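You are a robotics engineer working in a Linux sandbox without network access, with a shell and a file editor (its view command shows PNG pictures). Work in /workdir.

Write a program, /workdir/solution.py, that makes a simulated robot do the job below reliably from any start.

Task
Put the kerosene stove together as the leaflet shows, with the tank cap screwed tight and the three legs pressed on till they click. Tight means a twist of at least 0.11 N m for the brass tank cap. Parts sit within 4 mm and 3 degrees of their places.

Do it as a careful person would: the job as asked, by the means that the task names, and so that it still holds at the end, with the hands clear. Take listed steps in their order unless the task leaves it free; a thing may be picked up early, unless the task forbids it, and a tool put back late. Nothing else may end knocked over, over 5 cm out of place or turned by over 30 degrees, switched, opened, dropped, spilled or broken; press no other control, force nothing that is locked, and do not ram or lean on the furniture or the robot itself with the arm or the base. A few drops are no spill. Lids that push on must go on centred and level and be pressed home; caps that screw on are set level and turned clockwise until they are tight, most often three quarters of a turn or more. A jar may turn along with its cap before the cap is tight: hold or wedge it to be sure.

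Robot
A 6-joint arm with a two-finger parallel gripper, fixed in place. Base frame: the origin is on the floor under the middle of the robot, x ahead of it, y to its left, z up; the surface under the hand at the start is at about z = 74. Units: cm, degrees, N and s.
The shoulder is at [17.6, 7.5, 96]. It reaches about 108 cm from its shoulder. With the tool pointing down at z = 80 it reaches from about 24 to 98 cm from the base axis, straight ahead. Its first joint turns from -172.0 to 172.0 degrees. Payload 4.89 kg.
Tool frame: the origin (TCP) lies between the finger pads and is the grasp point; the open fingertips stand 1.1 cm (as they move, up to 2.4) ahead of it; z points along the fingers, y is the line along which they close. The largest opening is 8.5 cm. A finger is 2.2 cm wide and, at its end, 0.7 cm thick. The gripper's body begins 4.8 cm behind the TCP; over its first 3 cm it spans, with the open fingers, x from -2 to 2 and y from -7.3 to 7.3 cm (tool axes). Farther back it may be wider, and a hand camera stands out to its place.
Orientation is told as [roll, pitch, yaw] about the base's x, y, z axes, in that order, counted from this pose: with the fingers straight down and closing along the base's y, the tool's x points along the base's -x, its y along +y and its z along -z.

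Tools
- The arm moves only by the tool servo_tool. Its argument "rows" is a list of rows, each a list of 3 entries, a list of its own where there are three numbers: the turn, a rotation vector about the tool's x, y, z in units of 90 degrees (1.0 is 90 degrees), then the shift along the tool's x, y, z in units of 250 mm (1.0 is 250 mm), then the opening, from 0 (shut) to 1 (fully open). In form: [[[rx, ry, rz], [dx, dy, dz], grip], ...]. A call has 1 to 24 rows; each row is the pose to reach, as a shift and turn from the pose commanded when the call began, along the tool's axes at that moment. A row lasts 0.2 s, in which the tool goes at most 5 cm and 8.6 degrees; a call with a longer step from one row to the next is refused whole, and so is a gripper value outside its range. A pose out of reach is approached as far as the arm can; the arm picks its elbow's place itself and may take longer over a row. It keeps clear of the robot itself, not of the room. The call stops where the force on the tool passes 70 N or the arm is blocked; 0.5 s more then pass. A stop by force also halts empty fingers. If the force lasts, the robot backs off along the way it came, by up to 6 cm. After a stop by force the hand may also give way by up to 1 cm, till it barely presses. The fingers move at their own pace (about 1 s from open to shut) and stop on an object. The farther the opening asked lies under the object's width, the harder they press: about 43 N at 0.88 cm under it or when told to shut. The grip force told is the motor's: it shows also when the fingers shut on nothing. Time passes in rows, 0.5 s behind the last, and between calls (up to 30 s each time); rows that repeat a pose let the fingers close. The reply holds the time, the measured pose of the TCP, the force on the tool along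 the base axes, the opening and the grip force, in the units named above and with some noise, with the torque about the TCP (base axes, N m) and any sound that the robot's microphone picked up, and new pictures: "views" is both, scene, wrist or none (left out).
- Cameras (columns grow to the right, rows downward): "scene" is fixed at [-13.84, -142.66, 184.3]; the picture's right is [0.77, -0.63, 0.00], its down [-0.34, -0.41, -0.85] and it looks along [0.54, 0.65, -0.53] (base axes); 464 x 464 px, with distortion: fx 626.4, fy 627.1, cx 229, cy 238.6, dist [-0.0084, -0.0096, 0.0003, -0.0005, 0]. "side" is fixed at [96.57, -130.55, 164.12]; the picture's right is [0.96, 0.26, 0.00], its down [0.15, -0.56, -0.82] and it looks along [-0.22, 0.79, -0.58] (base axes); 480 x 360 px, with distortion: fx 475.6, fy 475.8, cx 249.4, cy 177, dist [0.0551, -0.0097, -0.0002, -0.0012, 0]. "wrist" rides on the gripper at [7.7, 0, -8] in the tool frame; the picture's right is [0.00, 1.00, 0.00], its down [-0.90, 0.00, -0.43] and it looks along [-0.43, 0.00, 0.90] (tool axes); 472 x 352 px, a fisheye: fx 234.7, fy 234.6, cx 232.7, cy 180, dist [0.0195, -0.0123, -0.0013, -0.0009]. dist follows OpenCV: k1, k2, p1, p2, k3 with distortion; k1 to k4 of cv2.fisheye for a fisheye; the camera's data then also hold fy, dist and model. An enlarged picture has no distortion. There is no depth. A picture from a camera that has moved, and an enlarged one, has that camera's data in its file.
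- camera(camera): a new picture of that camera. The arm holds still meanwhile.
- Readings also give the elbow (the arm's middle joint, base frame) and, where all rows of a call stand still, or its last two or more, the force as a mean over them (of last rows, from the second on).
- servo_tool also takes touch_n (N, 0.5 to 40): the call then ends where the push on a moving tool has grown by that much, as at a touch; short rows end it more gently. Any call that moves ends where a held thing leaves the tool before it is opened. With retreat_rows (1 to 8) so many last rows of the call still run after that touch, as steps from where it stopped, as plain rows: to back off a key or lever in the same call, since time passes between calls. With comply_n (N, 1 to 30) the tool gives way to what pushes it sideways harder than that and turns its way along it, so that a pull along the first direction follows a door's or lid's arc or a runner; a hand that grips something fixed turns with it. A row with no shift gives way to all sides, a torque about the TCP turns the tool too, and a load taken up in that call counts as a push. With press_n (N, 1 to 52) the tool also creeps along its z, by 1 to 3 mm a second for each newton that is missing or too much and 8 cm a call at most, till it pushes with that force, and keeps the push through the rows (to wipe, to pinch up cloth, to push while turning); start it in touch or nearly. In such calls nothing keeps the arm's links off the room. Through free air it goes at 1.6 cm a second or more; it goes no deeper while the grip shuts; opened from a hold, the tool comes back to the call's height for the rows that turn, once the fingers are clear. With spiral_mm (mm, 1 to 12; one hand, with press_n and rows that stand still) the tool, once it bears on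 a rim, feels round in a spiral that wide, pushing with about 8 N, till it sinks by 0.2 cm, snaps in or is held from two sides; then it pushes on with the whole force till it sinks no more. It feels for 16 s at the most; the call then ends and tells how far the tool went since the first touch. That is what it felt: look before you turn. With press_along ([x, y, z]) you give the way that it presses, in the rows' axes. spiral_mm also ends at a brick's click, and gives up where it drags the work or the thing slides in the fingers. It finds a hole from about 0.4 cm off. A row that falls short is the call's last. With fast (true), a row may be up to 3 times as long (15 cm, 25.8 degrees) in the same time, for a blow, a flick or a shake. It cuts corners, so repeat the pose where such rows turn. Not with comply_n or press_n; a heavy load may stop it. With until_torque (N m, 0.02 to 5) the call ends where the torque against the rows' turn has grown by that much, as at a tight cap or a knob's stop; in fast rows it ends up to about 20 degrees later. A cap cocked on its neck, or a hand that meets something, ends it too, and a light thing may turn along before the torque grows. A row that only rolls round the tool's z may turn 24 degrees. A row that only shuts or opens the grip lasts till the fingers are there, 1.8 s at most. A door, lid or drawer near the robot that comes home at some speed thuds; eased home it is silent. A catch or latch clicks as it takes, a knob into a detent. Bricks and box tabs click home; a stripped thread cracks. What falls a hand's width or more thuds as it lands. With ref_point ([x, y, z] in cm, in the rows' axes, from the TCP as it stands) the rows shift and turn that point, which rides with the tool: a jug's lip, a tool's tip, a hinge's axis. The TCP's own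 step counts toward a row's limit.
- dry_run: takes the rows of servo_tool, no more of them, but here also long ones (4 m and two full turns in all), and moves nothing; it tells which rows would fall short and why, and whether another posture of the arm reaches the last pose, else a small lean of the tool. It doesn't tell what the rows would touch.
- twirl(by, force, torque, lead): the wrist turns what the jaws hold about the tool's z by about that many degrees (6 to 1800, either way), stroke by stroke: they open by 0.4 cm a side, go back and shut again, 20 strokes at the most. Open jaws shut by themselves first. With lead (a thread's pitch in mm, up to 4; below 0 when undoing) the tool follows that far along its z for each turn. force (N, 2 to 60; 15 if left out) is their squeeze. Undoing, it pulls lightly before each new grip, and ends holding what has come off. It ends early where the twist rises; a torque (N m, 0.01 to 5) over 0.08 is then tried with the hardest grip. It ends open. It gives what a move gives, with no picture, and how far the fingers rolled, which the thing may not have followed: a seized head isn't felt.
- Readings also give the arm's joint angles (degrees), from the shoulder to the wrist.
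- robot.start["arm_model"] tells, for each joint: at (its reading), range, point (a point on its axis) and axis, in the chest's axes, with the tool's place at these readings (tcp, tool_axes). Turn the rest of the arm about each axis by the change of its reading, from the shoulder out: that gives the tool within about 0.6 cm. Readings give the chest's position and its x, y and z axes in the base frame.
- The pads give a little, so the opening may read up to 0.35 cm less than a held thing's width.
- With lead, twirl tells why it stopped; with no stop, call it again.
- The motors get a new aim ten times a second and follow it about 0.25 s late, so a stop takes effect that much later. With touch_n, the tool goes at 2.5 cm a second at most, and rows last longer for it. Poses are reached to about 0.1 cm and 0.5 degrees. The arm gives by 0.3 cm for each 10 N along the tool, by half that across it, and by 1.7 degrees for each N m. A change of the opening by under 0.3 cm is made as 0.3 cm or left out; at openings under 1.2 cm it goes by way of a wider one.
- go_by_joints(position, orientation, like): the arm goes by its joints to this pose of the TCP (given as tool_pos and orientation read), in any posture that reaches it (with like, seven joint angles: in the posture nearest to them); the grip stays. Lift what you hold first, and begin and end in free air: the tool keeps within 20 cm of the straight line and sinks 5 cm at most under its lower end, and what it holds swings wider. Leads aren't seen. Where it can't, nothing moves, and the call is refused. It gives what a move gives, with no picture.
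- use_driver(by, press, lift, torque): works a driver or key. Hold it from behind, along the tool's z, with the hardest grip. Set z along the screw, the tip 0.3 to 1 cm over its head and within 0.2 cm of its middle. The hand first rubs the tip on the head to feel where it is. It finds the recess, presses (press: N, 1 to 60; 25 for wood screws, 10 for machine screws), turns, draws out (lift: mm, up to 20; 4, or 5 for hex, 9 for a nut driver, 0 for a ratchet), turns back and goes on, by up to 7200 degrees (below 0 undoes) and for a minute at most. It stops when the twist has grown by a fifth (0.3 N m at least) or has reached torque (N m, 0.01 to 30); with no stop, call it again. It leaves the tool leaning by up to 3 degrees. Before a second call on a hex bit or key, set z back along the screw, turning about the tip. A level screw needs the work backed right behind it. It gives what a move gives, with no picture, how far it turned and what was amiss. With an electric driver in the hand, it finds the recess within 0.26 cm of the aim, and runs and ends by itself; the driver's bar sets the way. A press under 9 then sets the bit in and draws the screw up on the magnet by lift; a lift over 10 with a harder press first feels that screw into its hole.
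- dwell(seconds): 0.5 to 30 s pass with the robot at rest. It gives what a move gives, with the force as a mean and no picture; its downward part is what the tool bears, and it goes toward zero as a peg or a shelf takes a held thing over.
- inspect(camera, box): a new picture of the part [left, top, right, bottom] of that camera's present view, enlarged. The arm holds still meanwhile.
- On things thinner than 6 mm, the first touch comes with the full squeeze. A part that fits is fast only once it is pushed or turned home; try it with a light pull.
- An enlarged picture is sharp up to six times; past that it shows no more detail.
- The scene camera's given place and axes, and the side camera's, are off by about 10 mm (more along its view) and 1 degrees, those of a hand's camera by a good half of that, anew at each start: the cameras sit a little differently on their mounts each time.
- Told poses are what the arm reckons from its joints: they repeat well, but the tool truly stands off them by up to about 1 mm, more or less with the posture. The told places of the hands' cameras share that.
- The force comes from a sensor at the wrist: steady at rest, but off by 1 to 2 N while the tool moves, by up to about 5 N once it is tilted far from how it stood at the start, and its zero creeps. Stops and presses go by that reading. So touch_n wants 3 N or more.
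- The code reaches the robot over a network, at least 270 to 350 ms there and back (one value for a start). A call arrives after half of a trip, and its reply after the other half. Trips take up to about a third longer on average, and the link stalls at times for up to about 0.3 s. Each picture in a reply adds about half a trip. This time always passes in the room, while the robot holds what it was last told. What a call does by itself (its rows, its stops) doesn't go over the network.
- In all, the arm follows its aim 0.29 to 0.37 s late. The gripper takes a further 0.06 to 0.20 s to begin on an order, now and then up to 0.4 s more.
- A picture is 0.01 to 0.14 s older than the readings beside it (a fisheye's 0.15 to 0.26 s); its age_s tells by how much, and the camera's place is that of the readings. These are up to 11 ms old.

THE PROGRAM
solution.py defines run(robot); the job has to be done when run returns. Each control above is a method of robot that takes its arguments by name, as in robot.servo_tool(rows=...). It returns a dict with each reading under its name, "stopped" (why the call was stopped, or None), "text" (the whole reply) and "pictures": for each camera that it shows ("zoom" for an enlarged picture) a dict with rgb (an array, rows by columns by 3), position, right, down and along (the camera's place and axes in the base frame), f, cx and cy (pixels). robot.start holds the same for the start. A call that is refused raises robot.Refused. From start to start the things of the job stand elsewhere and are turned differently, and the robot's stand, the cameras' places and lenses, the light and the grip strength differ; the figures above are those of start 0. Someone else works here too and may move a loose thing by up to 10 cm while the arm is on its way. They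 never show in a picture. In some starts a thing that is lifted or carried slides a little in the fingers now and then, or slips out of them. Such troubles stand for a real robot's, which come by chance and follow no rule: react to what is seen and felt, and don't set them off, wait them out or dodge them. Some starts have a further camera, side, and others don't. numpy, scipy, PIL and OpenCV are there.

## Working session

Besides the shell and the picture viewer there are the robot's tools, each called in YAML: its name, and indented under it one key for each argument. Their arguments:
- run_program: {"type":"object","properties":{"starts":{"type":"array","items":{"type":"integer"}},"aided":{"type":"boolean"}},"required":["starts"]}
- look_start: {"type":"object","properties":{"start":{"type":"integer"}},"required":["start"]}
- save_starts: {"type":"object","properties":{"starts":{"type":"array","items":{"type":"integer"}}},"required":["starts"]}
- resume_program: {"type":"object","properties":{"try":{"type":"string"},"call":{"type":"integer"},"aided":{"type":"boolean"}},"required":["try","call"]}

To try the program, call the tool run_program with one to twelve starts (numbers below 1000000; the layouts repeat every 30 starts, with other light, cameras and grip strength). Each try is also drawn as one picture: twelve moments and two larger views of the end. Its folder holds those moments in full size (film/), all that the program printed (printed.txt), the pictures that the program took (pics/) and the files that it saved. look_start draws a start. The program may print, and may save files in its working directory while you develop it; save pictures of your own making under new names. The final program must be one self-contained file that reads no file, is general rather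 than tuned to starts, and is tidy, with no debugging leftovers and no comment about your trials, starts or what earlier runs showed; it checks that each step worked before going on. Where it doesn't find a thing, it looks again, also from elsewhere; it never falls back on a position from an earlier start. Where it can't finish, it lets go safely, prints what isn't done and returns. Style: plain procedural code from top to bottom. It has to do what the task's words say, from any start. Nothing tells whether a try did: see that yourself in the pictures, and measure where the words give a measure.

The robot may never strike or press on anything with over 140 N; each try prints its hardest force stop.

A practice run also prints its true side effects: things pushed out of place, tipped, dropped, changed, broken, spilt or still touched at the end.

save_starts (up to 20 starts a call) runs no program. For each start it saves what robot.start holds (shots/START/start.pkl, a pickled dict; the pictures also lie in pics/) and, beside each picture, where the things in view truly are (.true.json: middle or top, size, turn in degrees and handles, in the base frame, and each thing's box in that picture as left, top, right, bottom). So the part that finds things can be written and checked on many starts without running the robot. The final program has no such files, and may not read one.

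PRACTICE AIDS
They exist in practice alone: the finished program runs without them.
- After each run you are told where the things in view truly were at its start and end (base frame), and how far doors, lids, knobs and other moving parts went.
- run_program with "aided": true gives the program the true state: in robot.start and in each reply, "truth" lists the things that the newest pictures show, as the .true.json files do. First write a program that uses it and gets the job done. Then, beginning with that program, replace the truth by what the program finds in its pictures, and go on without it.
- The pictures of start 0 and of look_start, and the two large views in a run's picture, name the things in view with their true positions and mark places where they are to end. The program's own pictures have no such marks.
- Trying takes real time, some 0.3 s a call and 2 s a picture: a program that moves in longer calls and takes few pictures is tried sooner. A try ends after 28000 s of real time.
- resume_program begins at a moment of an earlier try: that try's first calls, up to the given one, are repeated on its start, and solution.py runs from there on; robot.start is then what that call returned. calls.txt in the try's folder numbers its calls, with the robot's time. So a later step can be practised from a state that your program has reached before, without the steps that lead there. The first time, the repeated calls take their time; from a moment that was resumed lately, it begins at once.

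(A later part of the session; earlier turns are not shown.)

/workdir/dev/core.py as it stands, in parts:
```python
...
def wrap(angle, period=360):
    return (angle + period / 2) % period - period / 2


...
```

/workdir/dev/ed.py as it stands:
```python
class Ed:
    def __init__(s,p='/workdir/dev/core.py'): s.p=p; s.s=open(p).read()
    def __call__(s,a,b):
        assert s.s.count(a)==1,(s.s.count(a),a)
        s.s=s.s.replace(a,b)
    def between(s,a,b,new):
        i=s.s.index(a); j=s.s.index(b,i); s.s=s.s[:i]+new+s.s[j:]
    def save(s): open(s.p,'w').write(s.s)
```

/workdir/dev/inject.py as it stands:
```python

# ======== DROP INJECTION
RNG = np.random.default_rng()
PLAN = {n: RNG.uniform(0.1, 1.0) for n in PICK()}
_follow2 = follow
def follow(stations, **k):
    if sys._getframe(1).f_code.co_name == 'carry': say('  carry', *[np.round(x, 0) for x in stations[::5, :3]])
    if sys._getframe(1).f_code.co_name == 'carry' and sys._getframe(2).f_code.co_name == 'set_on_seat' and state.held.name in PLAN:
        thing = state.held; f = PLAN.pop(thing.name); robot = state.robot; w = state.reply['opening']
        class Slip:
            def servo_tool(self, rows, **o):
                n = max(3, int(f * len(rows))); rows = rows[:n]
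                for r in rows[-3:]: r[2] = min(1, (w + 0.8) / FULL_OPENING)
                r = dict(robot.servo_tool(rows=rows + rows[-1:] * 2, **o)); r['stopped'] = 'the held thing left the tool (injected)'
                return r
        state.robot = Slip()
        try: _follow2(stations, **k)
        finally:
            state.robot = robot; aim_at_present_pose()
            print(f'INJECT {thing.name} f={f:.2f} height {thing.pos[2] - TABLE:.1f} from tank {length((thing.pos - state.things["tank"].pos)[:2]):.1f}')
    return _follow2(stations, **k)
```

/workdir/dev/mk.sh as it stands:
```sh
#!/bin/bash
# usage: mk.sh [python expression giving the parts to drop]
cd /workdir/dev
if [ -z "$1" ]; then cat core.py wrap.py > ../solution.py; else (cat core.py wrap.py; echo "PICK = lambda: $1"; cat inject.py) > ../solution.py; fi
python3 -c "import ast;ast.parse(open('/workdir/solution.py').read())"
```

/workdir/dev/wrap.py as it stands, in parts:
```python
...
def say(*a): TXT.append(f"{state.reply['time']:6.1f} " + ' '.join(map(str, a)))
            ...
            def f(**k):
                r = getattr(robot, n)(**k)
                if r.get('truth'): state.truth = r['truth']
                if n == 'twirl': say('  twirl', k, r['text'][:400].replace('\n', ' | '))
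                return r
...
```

run_program:
  starts: [10,11,12]
  aided: true

```text
start 10: the program ran to its end; ended at 791 s after 341 calls; force stops 0; side effects: none; picture: runs/029_start10/film.png
truly, at the start (base frame, cm): stove tank middle [70.0, 5.0, 79.1], turned -90.0 degrees; narrow flame sleeve middle [52.5, -24.0, 77.3], turned 175.0 degrees; wide flame sleeve middle [57.4, -43.3, 78.1], turned -149.0 degrees; heat jacket middle [89.1, -44.5, 78.9], turned -94.0 degrees; flame spreader middle [43.0, 0.9, 75.1], turned -87.0 degrees; stove top ring middle [78.0, 34.0, 74.8], turned -70.0 degrees; pan support middle [76.7, -19.6, 75.6], turned -46.0 degrees; brass tank cap middle [62.4, 53.7, 74.7], turned 62.0 degrees; stove leg middle [49.8, 31.0, 82.6], turned -121.0 degrees; stove leg middle [46.8, 26.1, 82.6], turned -121.0 degrees; stove leg middle [43.8, 21.1, 82.6], turned -121.0 degrees; peg board middle [46.8, 26.1, 75.4], turned -121.0 degrees
truly, at the end (base frame, cm): stove tank middle [70.3, 4.8, 79.1], turned -90.0 degrees; narrow flame sleeve middle [70.3, 4.8, 86.7], turned -139.0 degrees; wide flame sleeve middle [70.3, 4.7, 87.5], turned -104.0 degrees; heat jacket middle [70.3, 4.8, 88.3], turned -4.0 degrees; flame spreader middle [70.3, 4.8, 90.5], turned -76.0 degrees; stove top ring middle [70.3, 4.8, 93.0], turned -91.0 degrees; pan support middle [70.3, 4.8, 94.1], turned 0.0 degrees; brass tank cap middle [60.0, 3.0, 81.2], turned 39.0 degrees; stove leg middle [64.9, -4.5, 86.2], turned -92.0 degrees; stove leg middle [64.9, 14.2, 86.2], turned 2.0 degrees; stove leg middle [81.1, 4.8, 86.2], turned -117.0 degrees; stove leaflet middle [100.7, 7.7, 87.3], turned -91.0 degrees
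479 INJECT leg 2 f=0.58 height 5.9 from tank 20.6
479 Again: the leg 2 left the fingers.
527 Again: the leg 2 does not sit square in the fingers.
788 The stove is put together.
cpu 50 pics 116

start 11: the program ran to its end; ended at 824 s after 398 calls; force stops 0; side effects: none; picture: runs/029_start11/film.png
truly, at the start (base frame, cm): stove tank middle [70.0, -10.0, 79.1], turned -90.0 degrees; narrow flame sleeve middle [49.4, -9.9, 77.3], turned -155.0 degrees; wide flame sleeve middle [53.6, -47.8, 78.1], turned 81.0 degrees; heat jacket middle [74.0, -58.1, 78.9], turned 151.0 degrees; flame spreader middle [49.4, -24.6, 75.1], turned 50.0 degrees; stove top ring middle [73.6, 31.8, 74.8], turned -81.0 degrees; pan support middle [79.0, -33.5, 75.6], turned -45.0 degrees; brass tank cap middle [47.7, 34.5, 74.7], turned 178.0 degrees; stove leg middle [52.0, 17.9, 82.6], turned -119.0 degrees; stove leg middle [49.1, 12.9, 82.6], turned -119.0 degrees; stove leg middle [46.3, 7.8, 82.6], turned -119.0 degrees
truly, at the end (base frame, cm): stove tank middle [70.1, -10.0, 79.1], turned -90.0 degrees; narrow flame sleeve middle [70.0, -10.0, 86.7], turned -125.0 degrees; wide flame sleeve middle [70.0, -10.0, 87.5], turned 136.0 degrees; heat jacket middle [70.2, -9.9, 88.3], turned -134.0 degrees; flame spreader middle [69.9, -10.0, 90.5], turned 90.0 degrees; stove top ring middle [70.1, -9.9, 93.0], turned -90.0 degrees; pan support middle [70.1, -9.9, 94.1], turned -90.0 degrees; brass tank cap middle [59.8, -11.7, 81.2], turned 152.0 degrees; stove leg middle [64.6, -19.3, 86.2], turned -75.0 degrees; stove leg middle [64.7, -0.6, 86.2], turned -64.0 degrees; stove leg middle [80.9, -10.0, 86.2], turned -115.0 degrees; stove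 leaflet middle [101.3, -10.7, 87.3], turned -91.0 degrees
299 Again: the jacket is no longer where it was seen.
419 INJECT leg 2 f=0.31 height 7.9 from tank 25.8
419 Again: the leg 2 left the fingers.
475 Again: the leg 2 does not sit square in the fingers.
533 Again: the leg 2 does not sit square in the fingers.
537 Again: the leg 2 left the fingers.
584 Again: the leg 2 does not sit square in the fingers.
822 The stove is put together.
cpu 67 pics 140

start 12: the program ran to its end; ended at 905 s after 392 calls; force stops 0; side effects: none; picture: runs/029_start12/film.png
truly, at the start (base frame, cm): stove tank middle [65.0, 5.0, 79.1], turned -90.0 degrees; narrow flame sleeve middle [54.2, -28.6, 77.3], turned -91.0 degrees; wide flame sleeve middle [43.0, -31.5, 78.1], turned 174.0 degrees; heat jacket middle [71.8, -43.0, 78.9], turned -106.0 degrees; flame spreader middle [38.4, -2.6, 75.1], turned -41.0 degrees; stove top ring middle [75.0, 36.8, 74.8], turned -71.0 degrees; pan support middle [73.8, -19.4, 75.6], turned -37.0 degrees; brass tank cap middle [36.1, 41.0, 74.7], turned -155.0 degrees; stove leg middle [44.3, 33.8, 82.6], turned -58.0 degrees; stove leg middle [47.4, 28.9, 82.6], turned -58.0 degrees; stove leg middle [50.5, 24.0, 82.6], turned -58.0 degrees; peg board middle [47.4, 28.9, 75.4], turned -58.0 degrees
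truly, at the end (base frame, cm): stove tank middle [65.0, 5.0, 79.1], turned -91.0 degrees; narrow flame sleeve middle [65.1, 5.0, 86.7], turned -77.0 degrees; wide flame sleeve middle [65.1, 4.9, 87.5], turned -139.0 degrees; heat jacket middle [65.0, 4.9, 88.3], turned -61.0 degrees; flame spreader middle [65.0, 5.0, 90.5], turned -29.0 degrees; stove top ring middle [65.1, 4.9, 93.0], turned -91.0 degrees; pan support middle [65.1, 5.0, 94.1], turned -1.0 degrees; brass tank cap middle [54.8, 3.3, 81.2], turned -174.0 degrees; stove leg middle [59.5, -4.3, 86.2], turned 102.0 degrees; stove leg middle [59.7, 14.4, 86.2], turned -72.0 degrees; stove leg middle [75.8, 4.9, 86.2], turned 38.0 degrees; stove leaflet middle [95.6, 5.8, 87.3], turned -91.0 degrees; peg board middle [47.5, 28.9, 75.4], turned -58.0 degrees
493 INJECT leg 3 f=0.28 height 7.9 from tank 26.3
493 Again: the leg 3 left the fingers.
539 Again: the leg 3 is no longer where it was seen.
594 Again: the leg 3 is no longer where it was seen.
642 Again: the leg 3 is no longer where it was seen.
693 Again: the leg 3 does not sit square in the fingers.
902 The stove is put together.
cpu 72 pics 142
```

```bash
cd /workdir/runs; for s in 11 12; do echo "=== $s"; sed -n '/INJECT/,/Fitted the leg/p' 029_start$s/trace.txt | grep -v "fit best_fit\|is_in_place\|_stove\|best_match\|likely_poses" | cut -c1-190 | head -48; done
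```

```text
=== 11
 418.9 ## INJECT leg 2 f=0.31 height 7.9 from tank 25.8
 418.9 ## Again: the leg 2 left the fingers.
 422.0   move move p=[51.76, 9.21, 101.08] o=[0.1, 0.0, 11.2] F=[0.7, -0.7, -0.6] w=8.53 thud None
 440.5 examine ['leg 2'] -> ('leg 2', array([51.7 ,  6.49, 83.39]), 128, 0.3, 'err [-0.87 -1.35  4.01] true tilt 89')
 449.6 examine ['leg 2'] -> ('leg 2', array([53.42,  9.93, 74.92]), 90, 0.36, 'err [-0.06  0.11  0.02] true tilt 89')
 449.6 choose_grasp ['leg 2'] -> (array([-1.78,  0.04,  6.8 ]), array([-77.,   0.,   0.,  -0.]), 4.0, 90)
 467.1   fit confirm leg 2+0 v[77] s=0.62 pos=[53.53  9.77 74.92] d=[ 0.11 -0.15  0.  ] tilt=90.0 yaw=-76.2 err [ 0.   -0.05  0.02] true tilt 89 
 470.7   fit confirm leg 2+0 v[78] s=0.56 pos=[53.5   9.76 74.92] d=[-0.03 -0.02  0.  ] tilt=90.0 yaw=-76.1 err [-0.01 -0.07  0.02] true tilt 89 
 473.2   move move p=[55.06, 3.14, 76.76] o=[0.1, -0.4, -76.9] F=[0.7, 0.8, 0.2] w=1.48  None
 475.3   fit measure_held leg 2+0 v[79] s=0.53 pos=[53.41  9.89 77.95] d=[-0.1   0.12  0.09] tilt=90.3 yaw=-75.8 err [-0.06  0.08  0.11] true tilt 89 
 475.3   fit measure_held leg 2+0 v[79] s=0.53 pos=[53.4   9.9  77.99] d=[-0.1   0.13  0.14] tilt=90.5 yaw=-75.9 err [-0.07  0.09  0.14] true tilt 89 
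 475.3 ## Again: the leg 2 does not sit square in the fingers.
 475.3   carry [55.  3. 91.] [52. -1. 91.] [49. -4. 91.] [49. -9. 91.] [ 50. -14.  91.] [ 50. -19.  91.] [ 50. -23.  84.] [ 51. -28.  79.] [ 51. -33.  79.]
 486.8   move move p=[51.03, -32.78, 76.75] o=[0.1, -0.7, -61.0] F=[-0.5, 0.3, 0.9] w=1.48  stopped in row 12: the force on the tool changed by as much 
 489.6   move move p=[51.02, -32.78, 76.84] o=[0.1, -0.7, -61.0] F=[-0.5, 0.6, 0.5] w=4.03  None
 491.1 put_on_table [] -> leg 2
 498.0 examine ['leg 2'] -> ('leg 2', array([ 47.67, -26.76,  74.91]), 90, 0.41, 'err [0.01 0.06 0.01] true tilt 89')
 509.6 choose_grasp ['leg 2'] -> (array([-1.8 ,  0.03, 10.94]), array([-60.57,  32.66,  18.42,  -0.  ]), 4.0, 90)
 524.7   fit confirm leg 2+0 v[86] s=0.36 pos=[ 47.48 -26.9   74.91] d=[-0.2  -0.13  0.  ] tilt=90.0 yaw=-61.6 err [-0.41 -0.19  0.01] true tilt 89 
 528.2   fit confirm leg 2+0 v[87] s=0.44 pos=[ 47.79 -26.75  74.91] d=[0.31 0.15 0.  ] tilt=90.0 yaw=-60.3 err [0.04 0.03 0.01] true tilt 89 
 530.6   move move p=[52.55, -36.53, 76.7] o=[0.0, 37.6, -60.6] F=[2.3, 1.0, -0.9] w=1.48  None
 532.7   fit measure_held leg 2+0 v[88] s=0.53 pos=[ 47.16 -27.11  77.83] d=[ 0.   -0.   -0.07] tilt=90.1 yaw=-59.5 err [-0.04 -0.1   0.02] true tilt 89 
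 532.7   fit measure_held leg 2+0 v[88] s=0.55 pos=[ 47.18 -27.13  77.88] d=[ 0.02 -0.02 -0.02] tilt=90.7 yaw=-59.5 err [-0.02 -0.12 -0.01] true tilt 89 
 532.7 ## Again: the leg 2 does not sit square in the fingers.
 532.7   carry [ 53. -37.  80.] [ 52. -35.  81.] [ 52. -34.  83.] [ 52. -33.  85.] [ 52. -32.  86.] [ 51. -30.  87.] [ 51. -29.  88.] [ 51. -28.  88.] [ 51. -27.  87.]
 536.9   move carry p=[50.96, -28.91, 87.51] o=[9.1, -31.1, -41.0] F=[-0.5, -0.4, 1.5] w=0.0  stopped in row 13: the held thing left the tool; the command
 536.9 ## Again: the leg 2 left the fingers.
 559.4 examine ['leg 2'] -> ('leg 2', array([ 52.32, -25.51,  74.92]), 90, 0.31, 'err [0.27 0.18 0.02] true tilt 89')
 559.4 choose_grasp ['leg 2'] -> (array([-1.7 ,  0.17, 11.06]), array([-48.78,  33.85,  29.66,  -0.  ]), 4.0, 90)
 576.5   fit confirm leg 2+0 v[96] s=0.37 pos=[ 52.19 -25.49  74.92] d=[-0.13  0.02  0.  ] tilt=90.0 yaw=-44.6 err [-0.01  0.07  0.02] true tilt 89 
 580.0   fit confirm leg 2+0 v[97] s=0.41 pos=[ 52.04 -25.68  74.92] d=[-0.15 -0.19  0.  ] tilt=90.0 yaw=-43.3 err [-0.03 -0.02  0.02] true tilt 89 
 582.4   move move p=[59.3, -33.97, 76.62] o=[0.4, 45.0, -48.5] F=[2.9, 1.2, -1.6] w=1.48  None
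 584.5   fit measure_held leg 2+0 v[98] s=0.50 pos=[ 52.08 -25.69  77.87] d=[ 0.05 -0.02 -0.09] tilt=89.9 yaw=-43.1 err [-0.   -0.03 -0.02] true tilt 89 
 584.5   fit measure_held leg 2+0 v[98] s=0.50 pos=[ 52.1  -25.71  77.91] d=[ 0.08 -0.04 -0.05] tilt=91.2 yaw=-43.1 err [ 0.02 -0.05 -0.14] true tilt 89 
 584.5 ## Again: the leg 2 does not sit square in the fingers.
 584.5   carry [ 59. -34.  80.] [ 58. -32.  81.] [ 57. -31.  83.] [ 56. -29.  85.] [ 54. -28.  86.] [ 53. -26.  87.] [ 52. -25.  88.] [ 51. -23.  88.] [ 49. -21.  88.]
 593.4   move move p=[49.37, -21.51, 85.0] o=[-0.4, -44.8, -35.5] F=[-1.4, -0.1, 1.9] w=1.48  stopped in row 12: the force on the tool changed by as much 
 596.4   move move p=[49.38, -21.54, 85.09] o=[-0.4, -44.8, -35.5] F=[-1.1, -0.5, 1.6] w=4.03  None
 597.9 put_on_table [] -> leg 2
 605.6 examine ['leg 2'] -> ('leg 2', array([ 50.79, -22.55,  74.  ]), 0, 0.56, 'err [-0.11  0.05  0.  ] true tilt 0')
 612.8 choose_grasp ['leg 2'] -> (array([ 0.  ,  0.  , 11.08]), array([-59.99,  -0.  ,  -0.  ,   0.  ]), 4.0, 0)
 622.6   fit confirm leg 2+0 v[105] s=0.72 pos=[ 50.79 -22.56  74.  ] d=[-0.01 -0.01  0.  ] tilt=0.0 yaw=-30.0 err [-0.11  0.04  0.  ] true tilt 0 
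 626.1   fit confirm leg 2+0 v[106] s=0.71 pos=[ 50.79 -22.54  74.  ] d=[-0.    0.02  0.  ] tilt=0.0 yaw=-30.0 err [-0.11  0.06  0.  ] true tilt 0 
 628.5   move move p=[50.79, -22.59, 85.06] o=[-0.2, -0.2, -60.2] F=[0.3, 0.5, 0.5] w=1.68  None
 630.5   fit measure_held leg 2+0 v[107] s=0.71 pos=[ 50.74 -22.58  77.04] d=[ 0.03 -0.    0.04] tilt=0.2 yaw=-30.0 err [-0.08  0.04  0.04] true tilt 0 
 630.5   fit measure_held leg 2+0 v[107] s=0.72 pos=[ 50.73 -22.58  77.08] d=[0.03 0.01 0.08] tilt=0.4 yaw=-30.0 err [-0.1   0.06  0.08] true tilt 0 
 630.5   carry [ 51. -23.  88.] [ 50. -19.  88.] [ 50. -15.  88.] [ 49. -11.  88.] [52. -9. 92.] [ 55.  -7. 100.] [ 58.  -5. 100.] [ 61.  -3. 100.] [ 65.  -1. 100.]
 635.2   fit measure_held leg 2+0 v[108] s=0.68 pos=[64.58 -0.59 88.51] d=[-0.02  0.02  0.08] tilt=0.6 yaw=-30.0 err [-0.15  0.17  0.11] true tilt 0 
=== 12
 492.9 ## INJECT leg 3 f=0.28 height 7.9 from tank 26.3
 492.9 ## Again: the leg 3 left the fingers.
 496.1   move move p=[44.21, 21.65, 101.11] o=[-0.1, 0.0, 29.7] F=[0.4, -0.8, -0.5] w=8.53 thud None
 516.0 examine ['leg 3'] -> ('leg 3', array([46.63, 22.48, 74.89]), 90, 0.47, 'err [-0.08  0.19 -0.01] true tilt 89')
 516.0 choose_grasp ['leg 3'] -> (array([-1.76,  0.48, 12.94]), array([-51.18, -29.22, -23.51,   0.  ]), 2.8, 90)
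 536.2   fit confirm leg 3+0 v[80] s=0.49 pos=[46.74 22.38 74.89] d=[ 0.11 -0.1   0.  ] tilt=90.0 yaw=144.2 err [ 0.    0.07 -0.01] true tilt 89 
 538.6 ## Again: the leg 3 is no longer where it was seen.
 564.3 examine ['leg 3'] -> ('leg 3', array([46.65, 22.46, 74.92]), 90, 0.54, 'err [-0.08  0.17  0.02] true tilt 89')
 577.1 choose_grasp ['leg 3'] -> (array([-1.78, -0.2 , 12.94]), array([-51.08, -29.18, -23.56,   0.  ]), 2.8, 90)
 591.7   fit confirm leg 3+0 v[90] s=0.49 pos=[46.65 22.37 74.92] d=[ 0.   -0.09  0.  ] tilt=90.0 yaw=122.4 err [-0.06  0.08  0.02] true tilt 89 
 594.0 ## Again: the leg 3 is no longer where it was seen.
 619.7 examine ['leg 3'] -> ('leg 3', array([46.66, 22.47, 74.92]), 90, 0.51, 'err [-0.05  0.18  0.02] true tilt 89')
 619.7 choose_grasp ['leg 3'] -> (array([-1.78, -0.2 , 12.94]), array([-51.14, -29.2 , -23.53,   0.  ]), 2.8, 90)
 640.0   fit confirm leg 3+0 v[98] s=0.48 pos=[46.72 22.4  74.92] d=[ 0.05 -0.07  0.  ] tilt=90.0 yaw=122.6 err [-0.02  0.1   0.02] true tilt 89 
 642.4 ## Again: the leg 3 is no longer where it was seen.
 668.1 examine ['leg 3'] -> ('leg 3', array([46.66, 22.47, 74.91]), 90, 0.49, 'err [-0.05  0.18  0.01] true tilt 89')
 668.1 choose_grasp ['leg 3'] -> (array([-1.53,  0.42, 13.14]), array([128.86, -40.88, -32.94,   0.  ]), 2.8, 90)
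 684.8   fit confirm leg 3+0 v[106] s=0.45 pos=[46.49 22.57 74.91] d=[-0.18  0.09  0.  ] tilt=90.0 yaw=144.2 err [-0.23  0.27  0.01] true tilt 89 
 688.4   fit confirm leg 3+0 v[107] s=0.53 pos=[46.47 22.6  74.91] d=[-0.02  0.04  0.  ] tilt=90.0 yaw=144.1 err [-0.24  0.32  0.01] true tilt 89 
 691.0   move move p=[38.21, 32.75, 76.52] o=[0.1, 52.7, 129.0] F=[0.9, 0.5, -1.8] w=1.84  None
 693.3   fit measure_held leg 3+0 v[108] s=0.35 pos=[46.46 22.69 77.94] d=[0.   0.08 0.09] tilt=89.5 yaw=144.3 err [-0.29  0.27  0.21] true tilt 89 
 693.3   fit measure_held leg 3+0 v[108] s=0.35 pos=[46.44 22.73 77.96] d=[-0.02  0.12  0.1 ] tilt=88.4 yaw=144.3 err [-0.32  0.3   0.36] true tilt 89 
 693.3 ## Again: the leg 3 does not sit square in the fingers.
 693.3   carry [38. 33. 84.] [38. 30. 85.] [37. 27. 87.] [37. 24. 88.] [38. 21. 85.] [39. 18. 87.] [39. 15. 89.] [40. 12. 89.] [40.  9. 90.]
 706.2   move move p=[40.31, 8.92, 87.49] o=[0.2, -36.8, -45.4] F=[0.5, -0.3, -0.1] w=1.84  stopped in row 10: the force on the tool changed by as much 
 709.2   move move p=[40.3, 8.92, 87.58] o=[0.2, -36.7, -45.4] F=[0.4, -0.2, -1.4] w=4.0  None
 710.8 put_on_table [] -> leg 3
 719.7 examine ['leg 3'] -> ('leg 3', array([41.41,  7.9 , 74.  ]), 0, 0.49, 'err [-0.09  0.1   0.  ] true tilt 0')
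 728.1 choose_grasp ['leg 3'] -> (array([ 0.  ,  0.  , 11.08]), array([-60.,  -0.,  -0.,   0.]), 4.0, 0)
 738.5   fit confirm leg 3+0 v[115] s=0.66 pos=[41.47  7.86 74.  ] d=[ 0.06 -0.05  0.  ] tilt=0.0 yaw=-30.0 err [-0.03  0.06  0.  ] true tilt 0 
 742.3   fit confirm leg 3+0 v[116] s=0.67 pos=[41.49  7.83 74.  ] d=[ 0.01 -0.02  0.  ] tilt=0.0 yaw=-30.0 err [-0.01  0.03  0.  ] true tilt 0 
 745.1   move move p=[41.41, 7.87, 85.11] o=[-0.2, -0.2, -60.1] F=[0.1, -1.3, 0.0] w=1.68  None
 747.3   fit measure_held leg 3+0 v[117] s=0.69 pos=[41.44  7.87 76.99] d=[0.   0.09 0.06] tilt=0.2 yaw=-30.0 err [-0.04  0.09 -0.01] true tilt 0 
 747.3   fit measure_held leg 3+0 v[117] s=0.69 pos=[41.44  7.88 77.03] d=[-0.   0.1  0.1] tilt=0.3 yaw=-30.0 err [-0.06  0.11  0.03] true tilt 0 
 747.3   carry [41.  8. 88.] [44.  5. 88.] [46.  2. 88.] [48. -1. 88.] [50. -3. 88.] [52. -6. 88.] [54. -8. 95.] [57. -6. 96.] [60. -4. 96.]
 752.5   fit measure_held leg 3+0 v[118] s=0.63 pos=[59.53 -4.16 85.09] d=[0.04 0.11 0.11] tilt=0.3 yaw=89.7 err [-0.1  -0.08  0.19] true tilt 0 
 752.5   fit measure_held leg 3+0 v[118] s=0.62 pos=[59.53 -4.16 85.11] d=[0.04 0.12 0.12] tilt=0.4 yaw=89.7 err [-0.11 -0.09  0.21] true tilt 0 
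 758.5   fit measure_held leg 3+0 v[119] s=0.56 pos=[59.54 -4.27 83.63] d=[ 0.02 -0.03  0.01] tilt=0.5 yaw=89.7 err [-0.11 -0.01  0.23] true tilt 0 
 758.5   fit measure_held leg 3+0 v[119] s=0.57 pos=[59.54 -4.27 83.64] d=[ 0.02 -0.03  0.02] tilt=0.6 yaw=89.7 err [-0.11 -0.02  0.24] true tilt 0 
 758.5   fit measure_held leg 3+0 v[119, 120] s=0.57 pos=[59.5  -4.26 83.68] d=[-0.05  0.01  0.05] tilt=0.7 yaw=89.7 err [-0.15 -0.04  0.28] true tilt 0 
 758.5   fit line_up tank+7 v[120] s=0.63 pos=[65.    5.17 74.  ] d=[-0.04  0.1   0.  ] tilt=0.0 yaw=-0.5 err [-0.    0.17  0.  ] true tilt 0 
 766.4   move move p=[59.57, -4.12, 91.41] o=[-0.2, 0.9, 59.1] F=[0.5, -1.1, -0.6] w=1.68  stopped in row 5: the force on the tool changed by as much a
 766.4   fit measure_held leg 3+0 v[121] s=0.51 pos=[59.5  -4.23 80.49] d=[ 0.03 -0.03 -0.05] tilt=0.5 yaw=89.2 err [-0.12 -0.08  0.19] true tilt 1 
 766.4   fit measure_held leg 3+0 v[121] s=0.50 pos=[59.51 -4.23 80.48] d=[ 0.04 -0.02 -0.06] tilt=0.5 yaw=89.2 err [-0.1  -0.06  0.18] true tilt 1 
 766.4 gap_over_seat ['leg 3'] -> 1.3917450073845714
 785.7   move move p=[59.38, -4.24, 90.25] o=[-0.6, 0.1, 58.2] F=[4.2, 0.5, 3.0] w=1.64  None
 785.7   fit measure_held leg 3+0 v[122] s=0.47 pos=[59.5  -4.24 79.33] d=[ 0.05  0.02 -0.  ] tilt=1.1 yaw=88.3 err [-0.13  0.    0.23] true tilt 1 
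 785.7   fit measure_held leg 3+0 v[122] s=0.54 pos=[59.84 -3.71 79.33] d=[ 0.39  0.55 -0.  ] tilt=3.0 yaw=88.3 err [0.04 0.26 0.22] true tilt 1 
```

```bash
cd /workdir/dev; python3 - <<'E'
from ed import Ed
e=Ed()
e("    if found > 0.5 or found > (0.12","    if found > 0.45 or found > (0.12")
e.save()
e=Ed('/workdir/dev/wrap.py')
e('''say(f"  move {sys._getframe(2).f_code.co_name}''','''say(f"  move {[f.name for f in traceback.extract_stack() if f.name not in ('follow', 'move')][-1]}''')
e.save()
E
cp core.py core_030.py; ./mk.sh "RNG.choice([n for n in ORDER if n not in LEGS], 3, replace=False)"; sed -i 's/RNG.uniform(0.1, 1.0)/RNG.uniform(0.4, 1.0)/' ../solution.py
```

```text
(no output)
```

run_program:
  starts: [13,14,15,16,17,18,19,20]
  aided: true

```text
start 13: the program ran to its end; ended at 689 s after 286 calls; force stops 0; side effects: none; picture: runs/030_start13/film.png
truly, at the start (base frame, cm): stove tank middle [73.6, -12.4, 79.1], turned -101.0 degrees; narrow flame sleeve middle [41.9, -42.1, 77.3], turned -69.0 degrees; wide flame sleeve middle [50.5, -59.7, 78.1], turned -20.0 degrees; heat jacket middle [71.4, -65.3, 78.9], turned 84.0 degrees; flame spreader middle [49.1, -9.1, 75.1], turned -40.0 degrees; stove top ring middle [77.5, 22.0, 74.8], turned 90.0 degrees; pan support middle [75.8, -40.5, 75.6], turned -66.0 degrees; brass tank cap middle [44.5, 1.9, 74.7], turned 81.0 degrees; stove leg middle [59.5, 18.3, 82.6], turned -90.0 degrees; stove leg middle [59.5, 12.5, 82.6], turned -90.0 degrees; stove leg middle [59.5, 6.7, 82.6], turned -90.0 degrees; peg board middle [59.5, 12.5, 75.4], turned -90.0 degrees
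truly, at the end (base frame, cm): stove tank middle [73.6, -12.5, 79.1], turned -101.0 degrees; narrow flame sleeve middle [73.5, -12.4, 86.7], turned -9.0 degrees; wide flame sleeve middle [50.5, -59.7, 78.1], turned -20.0 degrees; heat jacket middle [71.4, -65.3, 78.9], turned 84.0 degrees; flame spreader middle [55.2, -15.4, 75.2], turned 37.0 degrees; stove top ring middle [77.5, 22.0, 74.8], turned 90.0 degrees; pan support middle [75.8, -40.5, 75.6], turned -66.0 degrees; brass tank cap middle [63.2, -12.4, 81.2], turned 102.0 degrees; stove leg middle [59.5, 18.3, 82.6], turned -90.0 degrees; stove leg middle [59.5, 12.5, 82.6], turned -90.0 degrees; stove leg middle [59.5, 6.7, 82.6], turned -90.0 degrees
239 INJECT spreader f=0.52 height 12.3 from tank 13.4
239 Again: the spreader left the fingers.
282 Again: the spreader is no longer where it was seen.
341 Again: the spreader is no longer where it was seen.
428 Again: the arm was stopped on its way.
468 Again: the arm was stopped on its way.
513 Again: the arm was stopped on its way.
555 Again: the arm was stopped on its way.
596 Again: the arm was stopped on its way.
636 Again: the arm was stopped on its way.
686 Again: the spreader is no longer where it was seen.
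686 Stopped: the spreader could not be fitted. Not done: spreader, wide sleeve, jacket, leg 1, leg 2, leg 3, top ring, pan support
cpu 90 pics 121

start 14: the program ran to its end; ended at 813 s after 380 calls; force stops 0; side effects: none; picture: runs/030_start14/film.png
truly, at the start (base frame, cm): stove tank middle [66.9, -1.1, 79.1], turned -90.0 degrees; narrow flame sleeve middle [51.8, -28.9, 77.3], turned -173.0 degrees; wide flame sleeve middle [59.0, -55.8, 78.1], turned 6.0 degrees; heat jacket middle [77.6, -53.1, 78.9], turned 74.0 degrees; flame spreader middle [45.5, -7.4, 75.1], turned -13.0 degrees; stove top ring middle [72.9, 37.2, 74.8], turned 7.0 degrees; pan support middle [72.6, -29.3, 75.6], turned -50.0 degrees; brass tank cap middle [42.3, 15.9, 74.7], turned 166.0 degrees; stove leg middle [52.5, 29.6, 82.6], turned -90.0 degrees; stove leg middle [52.5, 23.8, 82.6], turned -90.0 degrees; stove leg middle [52.4, 18.0, 82.6], turned -90.0 degrees; peg board middle [52.5, 23.8, 75.4], turned -90.0 degrees
truly, at the end (base frame, cm): stove tank middle [67.2, -1.8, 79.1], turned -94.0 degrees; narrow flame sleeve middle [67.2, -1.8, 86.7], turned -45.0 degrees; wide flame sleeve middle [67.2, -1.9, 87.5], turned 69.0 degrees; heat jacket middle [67.1, -1.9, 88.3], turned 120.0 degrees; flame spreader middle [67.2, -1.8, 90.5], turned 14.0 degrees; stove top ring middle [67.2, -1.8, 93.0], turned 26.0 degrees; pan support middle [67.2, -1.8, 94.1], turned -4.0 degrees; brass tank cap middle [56.8, -2.9, 81.2], turned -176.0 degrees; stove leg middle [61.1, -10.8, 86.2], turned -49.0 degrees; stove leg middle [62.5, 7.9, 86.2], turned 130.0 degrees; stove leg middle [78.0, -2.6, 86.2], turned -120.0 degrees; stove leaflet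 middle [95.0, -6.3, 87.3], turned -90.0 degrees; peg board middle [52.5, 23.8, 75.4], turned -90.0 degrees
198 INJECT narrow sleeve f=0.62 height 12.3 from tank 15.2
198 Again: the narrow sleeve left the fingers.
243 Again: the narrow sleeve does not sit square in the fingers.
366 Again: the wide sleeve is no longer where it was seen.
646 INJECT top ring f=0.42 height 14.0 from tank 27.0
646 Again: the top ring left the fingers.
736 INJECT pan support f=0.45 height 21.7 from tank 25.4
736 Again: the pan support left the fingers.
810 The stove is put together.
cpu 64 pics 128

start 15: the program ran to its end; ended at 812 s after 364 calls; force stops 0; side effects: none; picture: runs/030_start15/film.png
truly, at the start (base frame, cm): stove tank middle [75.0, 0.0, 79.1], turned -90.0 degrees; narrow flame sleeve middle [53.7, -39.6, 77.3], turned 52.0 degrees; wide flame sleeve middle [69.7, -44.0, 78.1], turned -102.0 degrees; heat jacket middle [91.1, -48.7, 78.9], turned 88.0 degrees; flame spreader middle [55.8, -26.7, 75.1], turned -20.0 degrees; stove top ring middle [83.0, 29.0, 74.8], turned -70.0 degrees; pan support middle [84.0, -23.5, 75.6], turned -45.0 degrees; brass tank cap middle [57.3, 13.5, 74.7], turned 127.0 degrees; stove leg middle [64.5, 33.3, 82.6], turned -90.0 degrees; stove leg middle [64.5, 27.5, 82.6], turned -90.0 degrees; stove leg middle [64.5, 21.7, 82.6], turned -90.0 degrees; peg board middle [64.5, 27.5, 75.4], turned -90.0 degrees
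truly, at the end (base frame, cm): stove tank middle [75.1, -1.0, 79.1], turned -92.0 degrees; narrow flame sleeve middle [75.2, -1.0, 86.7], turned 157.0 degrees; wide flame sleeve middle [75.2, -1.0, 87.5], turned -45.0 degrees; heat jacket middle [75.1, -1.1, 88.3], turned -151.0 degrees; flame spreader middle [75.2, -1.0, 90.5], turned 13.0 degrees; stove top ring middle [75.1, -0.9, 93.0], turned -93.0 degrees; pan support middle [75.1, -0.9, 94.1], turned -2.0 degrees; brass tank cap middle [64.8, -2.4, 81.2], turned 132.0 degrees; stove leg middle [69.3, -10.1, 86.2], turned -47.0 degrees; stove leg middle [70.1, 8.6, 86.2], turned 131.0 degrees; stove leg middle [85.9, -1.5, 86.2], turned -118.0 degrees; stove leaflet middle [104.9, 0.0, 87.3], turned -90.0 degrees; peg board middle [64.5, 27.5, 75.4], turned -90.0 degrees
212 INJECT narrow sleeve f=0.87 height 14.8 from tank 9.9
212 Again: the narrow sleeve left the fingers.
345 INJECT wide sleeve f=0.99 height 2.5 from tank 32.6
345 Again: the wide sleeve left the fingers.
671 INJECT top ring f=0.73 height 21.8 from tank 12.3
671 Again: the top ring left the fingers.
810 The stove is put together.
cpu 64 pics 125

start 16: the program ran to its end; ended at 495 s after 227 calls; force stops 0; side effects: none; picture: runs/030_start16/film.png
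truly, at the start (base frame, cm): stove tank middle [73.0, -3.3, 79.1], turned -86.0 degrees; narrow flame sleeve middle [59.3, -39.7, 77.3], turned -101.0 degrees; wide flame sleeve middle [62.3, -58.0, 78.1], turned -47.0 degrees; heat jacket middle [82.3, -50.2, 78.9], turned -91.0 degrees; flame spreader middle [53.5, -2.4, 75.1], turned -177.0 degrees; stove top ring middle [84.1, 34.8, 74.8], turned 167.0 degrees; pan support middle [79.0, -28.5, 75.6], turned -45.0 degrees; brass tank cap middle [44.7, 9.7, 74.7], turned 108.0 degrees; stove leg middle [59.5, 28.3, 82.6], turned -90.0 degrees; stove leg middle [59.5, 22.5, 82.6], turned -90.0 degrees; stove leg middle [59.5, 16.7, 82.6], turned -90.0 degrees; peg board middle [59.5, 22.5, 75.4], turned -90.0 degrees
truly, at the end (base frame, cm): stove tank middle [73.0, -3.3, 79.1], turned -86.0 degrees; narrow flame sleeve middle [59.3, -39.7, 77.3], turned -101.0 degrees; wide flame sleeve middle [62.3, -58.0, 78.1], turned -47.0 degrees; heat jacket middle [82.3, -50.2, 78.9], turned -91.0 degrees; flame spreader middle [53.5, -2.4, 75.1], turned -177.0 degrees; stove top ring middle [84.1, 34.8, 74.8], turned 167.0 degrees; pan support middle [79.0, -28.5, 75.6], turned -45.0 degrees; brass tank cap middle [55.9, -21.6, 75.5], turned 45.0 degrees; stove leg middle [59.5, 28.3, 82.6], turned -90.0 degrees; stove leg middle [59.5, 22.5, 82.6], turned -90.0 degrees; stove leg middle [59.5, 16.7, 82.6], turned -90.0 degrees; peg board middle [59.5, 22.5, 75.4], turned -90.0 degrees
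96 INJECT cap f=0.92 height 9.7 from tank 13.6
96 Again: the cap left the fingers.
146 Again: the cap does not sit square in the fingers.
195 Again: the cap does not sit square in the fingers.
232 Again: the cap does not sit square in the fingers.
269 Again: the cap does not sit square in the fingers.
316 Again: the cap does not sit square in the fingers.
352 Again: the cap does not sit square in the fingers.
388 Again: the cap does not sit square in the fingers.
435 Again: the cap does not sit square in the fingers.
478 Again: the cap does not sit square in the fingers.
478 Stopped: the cap could not be fitted. Not done: cap, narrow sleeve, spreader, wide sleeve, jacket, leg 1, leg 2, leg 3, top ring, pan support
cpu 49 pics 71

start 17: the program ran to its end; ended at 1233 s after 532 calls; force stops 0; side effects: none; picture: runs/030_start17/film.png
truly, at the start (base frame, cm): stove tank middle [70.0, 5.0, 79.1], turned -90.0 degrees; narrow flame sleeve middle [60.2, -16.0, 77.3], turned 173.0 degrees; wide flame sleeve middle [50.8, -32.1, 78.1], turned 0.0 degrees; heat jacket middle [72.5, -43.9, 78.9], turned -171.0 degrees; flame spreader middle [51.3, -3.7, 75.1], turned 178.0 degrees; stove top ring middle [75.1, 35.7, 74.8], turned -75.0 degrees; pan support middle [79.0, -18.5, 75.6], turned -45.0 degrees; brass tank cap middle [55.6, 45.9, 74.7], turned -125.0 degrees; stove leg middle [44.7, 32.8, 82.6], turned -58.0 degrees; stove leg middle [47.7, 27.8, 82.6], turned -58.0 degrees; stove leg middle [50.8, 22.9, 82.6], turned -58.0 degrees; peg board middle [47.7, 27.8, 75.4], turned -58.0 degrees
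truly, at the end (base frame, cm): 
206 INJECT narrow sleeve f=0.79 height 14.8 from tank 7.0
206 Again: the narrow sleeve left the fingers.
251 Again: the narrow sleeve does not sit square in the fingers.
430 INJECT jacket f=0.72 height 5.7 from tank 23.5
430 Again: the jacket left the fingers.
750 INJECT pan support f=1.00 height 23.5 from tank 2.6
750 Again: the pan support left the fingers.
845 Again: the fingers did not close on the pan support.
898 Again: the fingers did not close on the pan support.
943 Again: the fingers did not close on the pan support.
988 Again: the fingers did not close on the pan support.
1041 Again: the fingers did not close on the pan support.
1086 Again: the fingers did not close on the pan support.
1132 Again: the fingers did not close on the pan support.
1185 Again: the fingers did not close on the pan support.
1229 Again: the fingers did not close on the pan support.
1229 Stopped: the pan support could not be fitted. Not done: pan support
cpu 125 pics 190

start 18: the program ran to its end; ended at 771 s after 354 calls; force stops 0; side effects: none; picture: runs/030_start18/film.png
truly, at the start (base frame, cm): stove tank middle [65.0, -10.0, 79.1], turned -90.0 degrees; narrow flame sleeve middle [53.8, -39.7, 77.3], turned 136.0 degrees; wide flame sleeve middle [67.7, -57.3, 78.1], turned 36.0 degrees; heat jacket middle [84.7, -58.5, 78.9], turned 95.0 degrees; flame spreader middle [42.0, -7.3, 75.1], turned -41.0 degrees; stove top ring middle [74.1, 20.6, 74.8], turned -71.0 degrees; pan support middle [74.0, -33.5, 75.6], turned -45.0 degrees; brass tank cap middle [38.7, 3.2, 74.7], turned -134.0 degrees; stove leg middle [54.5, 23.3, 82.6], turned -90.0 degrees; stove leg middle [54.5, 17.5, 82.6], turned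 -90.0 degrees; stove leg middle [54.5, 11.7, 82.6], turned -90.0 degrees
truly, at the end (base frame, cm): stove tank middle [64.9, -10.2, 79.1], turned -90.0 degrees; narrow flame sleeve middle [65.0, -10.2, 86.7], turned -151.0 degrees; wide flame sleeve middle [64.9, -10.2, 87.5], turned 96.0 degrees; heat jacket middle [64.8, -10.3, 88.3], turned -152.0 degrees; flame spreader middle [64.9, -10.1, 90.5], turned -14.0 degrees; stove top ring middle [64.9, -10.1, 93.0], turned -90.0 degrees; pan support middle [64.9, -10.1, 94.1], turned 0.0 degrees; brass tank cap middle [54.7, -12.0, 81.2], turned -132.0 degrees; stove leg middle [59.5, -19.5, 86.2], turned -45.0 degrees; stove leg middle [59.5, -0.8, 86.2], turned 134.0 degrees; stove leg middle [75.7, -10.2, 86.2], turned -115.0 degrees; stove leaflet middle [95.7, -12.0, 87.3], turned -89.0 degrees; peg board middle [54.5, 17.5, 75.4], turned -90.0 degrees
215 INJECT narrow sleeve f=0.97 height 14.8 from tank 2.4
215 Again: the narrow sleeve left the fingers.
385 INJECT jacket f=0.52 height 8.0 from tank 23.7
385 Again: the jacket left the fingers.
637 INJECT top ring f=0.85 height 21.7 from tank 7.3
637 Again: the top ring left the fingers.
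768 The stove is put together.
cpu 65 pics 122

start 19: the program ran to its end; ended at 812 s after 353 calls; force stops 0; side effects: none; picture: runs/030_start19/film.png
truly, at the start (base frame, cm): stove tank middle [65.9, -5.7, 79.1], turned -87.0 degrees; narrow flame sleeve middle [52.5, -34.2, 77.3], turned 75.0 degrees; wide flame sleeve middle [46.2, -59.5, 78.1], turned 116.0 degrees; heat jacket middle [71.7, -60.4, 78.9], turned 92.0 degrees; flame spreader middle [43.7, -13.7, 75.1], turned -37.0 degrees; stove top ring middle [82.7, 29.3, 74.8], turned 6.0 degrees; pan support middle [72.4, -34.8, 75.6], turned -33.0 degrees; brass tank cap middle [52.9, 37.8, 74.7], turned -71.0 degrees; stove leg middle [46.6, 14.3, 82.6], turned -112.0 degrees; stove leg middle [44.4, 8.9, 82.6], turned -112.0 degrees; stove leg middle [42.3, 3.5, 82.6], turned -112.0 degrees; peg board middle [44.4, 8.9, 75.4], turned -112.0 degrees
truly, at the end (base frame, cm): stove tank middle [65.7, -6.0, 79.1], turned -89.0 degrees; narrow flame sleeve middle [65.7, -6.0, 86.7], turned -104.0 degrees; wide flame sleeve middle [65.7, -5.9, 87.5], turned -170.0 degrees; heat jacket middle [65.7, -6.0, 88.3], turned 151.0 degrees; flame spreader middle [65.6, -6.1, 90.5], turned -14.0 degrees; stove top ring middle [65.8, -6.0, 93.0], turned 31.0 degrees; pan support middle [65.7, -5.9, 94.1], turned 1.0 degrees; brass tank cap middle [55.5, -8.0, 81.2], turned -101.0 degrees; stove leg middle [60.4, -15.5, 86.2], turned -51.0 degrees; stove leg middle [60.1, 3.3, 86.2], turned 130.0 degrees; stove leg middle [76.5, -5.8, 86.2], turned -120.0 degrees; stove leaflet middle [96.4, -10.3, 87.3], turned -90.0 degrees; peg board middle [44.4, 8.9, 75.4], turned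 -112.0 degrees
221 INJECT narrow sleeve f=0.84 height 14.8 from tank 7.2
221 Again: the narrow sleeve left the fingers.
305 INJECT spreader f=0.42 height 10.4 from tank 15.3
305 Again: the spreader left the fingers.
687 INJECT top ring f=0.58 height 20.7 from tank 22.7
687 Again: the top ring left the fingers.
809 The stove is put together.
cpu 63 pics 122

start 20: the program ran to its end; ended at 1217 s after 525 calls; force stops 0; side effects: none; picture: runs/030_start20/film.png
truly, at the start (base frame, cm): stove tank middle [70.0, 0.0, 79.1], turned -90.0 degrees; narrow flame sleeve middle [45.8, -21.0, 77.3], turned -81.0 degrees; wide flame sleeve middle [53.6, -49.6, 78.1], turned 174.0 degrees; heat jacket middle [76.4, -50.7, 78.9], turned -106.0 degrees; flame spreader middle [49.8, 3.9, 75.1], turned -115.0 degrees; stove top ring middle [78.5, 32.9, 74.8], turned -72.0 degrees; pan support middle [79.0, -23.5, 75.6], turned -45.0 degrees; brass tank cap middle [56.1, 39.3, 74.7], turned 69.0 degrees; stove leg middle [43.6, 26.4, 82.6], turned -61.0 degrees; stove leg middle [46.4, 21.4, 82.6], turned -61.0 degrees; stove leg middle [49.2, 16.3, 82.6], turned -61.0 degrees
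truly, at the end (base frame, cm): 
194 Again: the narrow sleeve is no longer where it was seen.
218 INJECT narrow sleeve f=0.49 height 11.4 from tank 15.3
218 Again: the narrow sleeve left the fingers.
271 Again: the narrow sleeve does not sit square in the fingers.
683 INJECT top ring f=0.63 height 21.8 from tank 17.4
683 Again: the top ring left the fingers.
777 INJECT pan support f=0.89 height 23.5 from tank 7.3
777 Again: the pan support left the fingers.
818 Again: the pan support is no longer where it was seen.
872 Again: the fingers did not close on the pan support.
918 Again: the fingers did not close on the pan support.
964 Again: the fingers did not close on the pan support.
1016 Again: the fingers did not close on the pan support.
1066 Again: the fingers did not close on the pan support.
1114 Again: the fingers did not close on the pan support.
1170 Again: the fingers did not close on the pan support.
1214 Again: the fingers did not close on the pan support.
1214 Stopped: the pan support could not be fitted. Not done: pan support
cpu 107 pics 183
```

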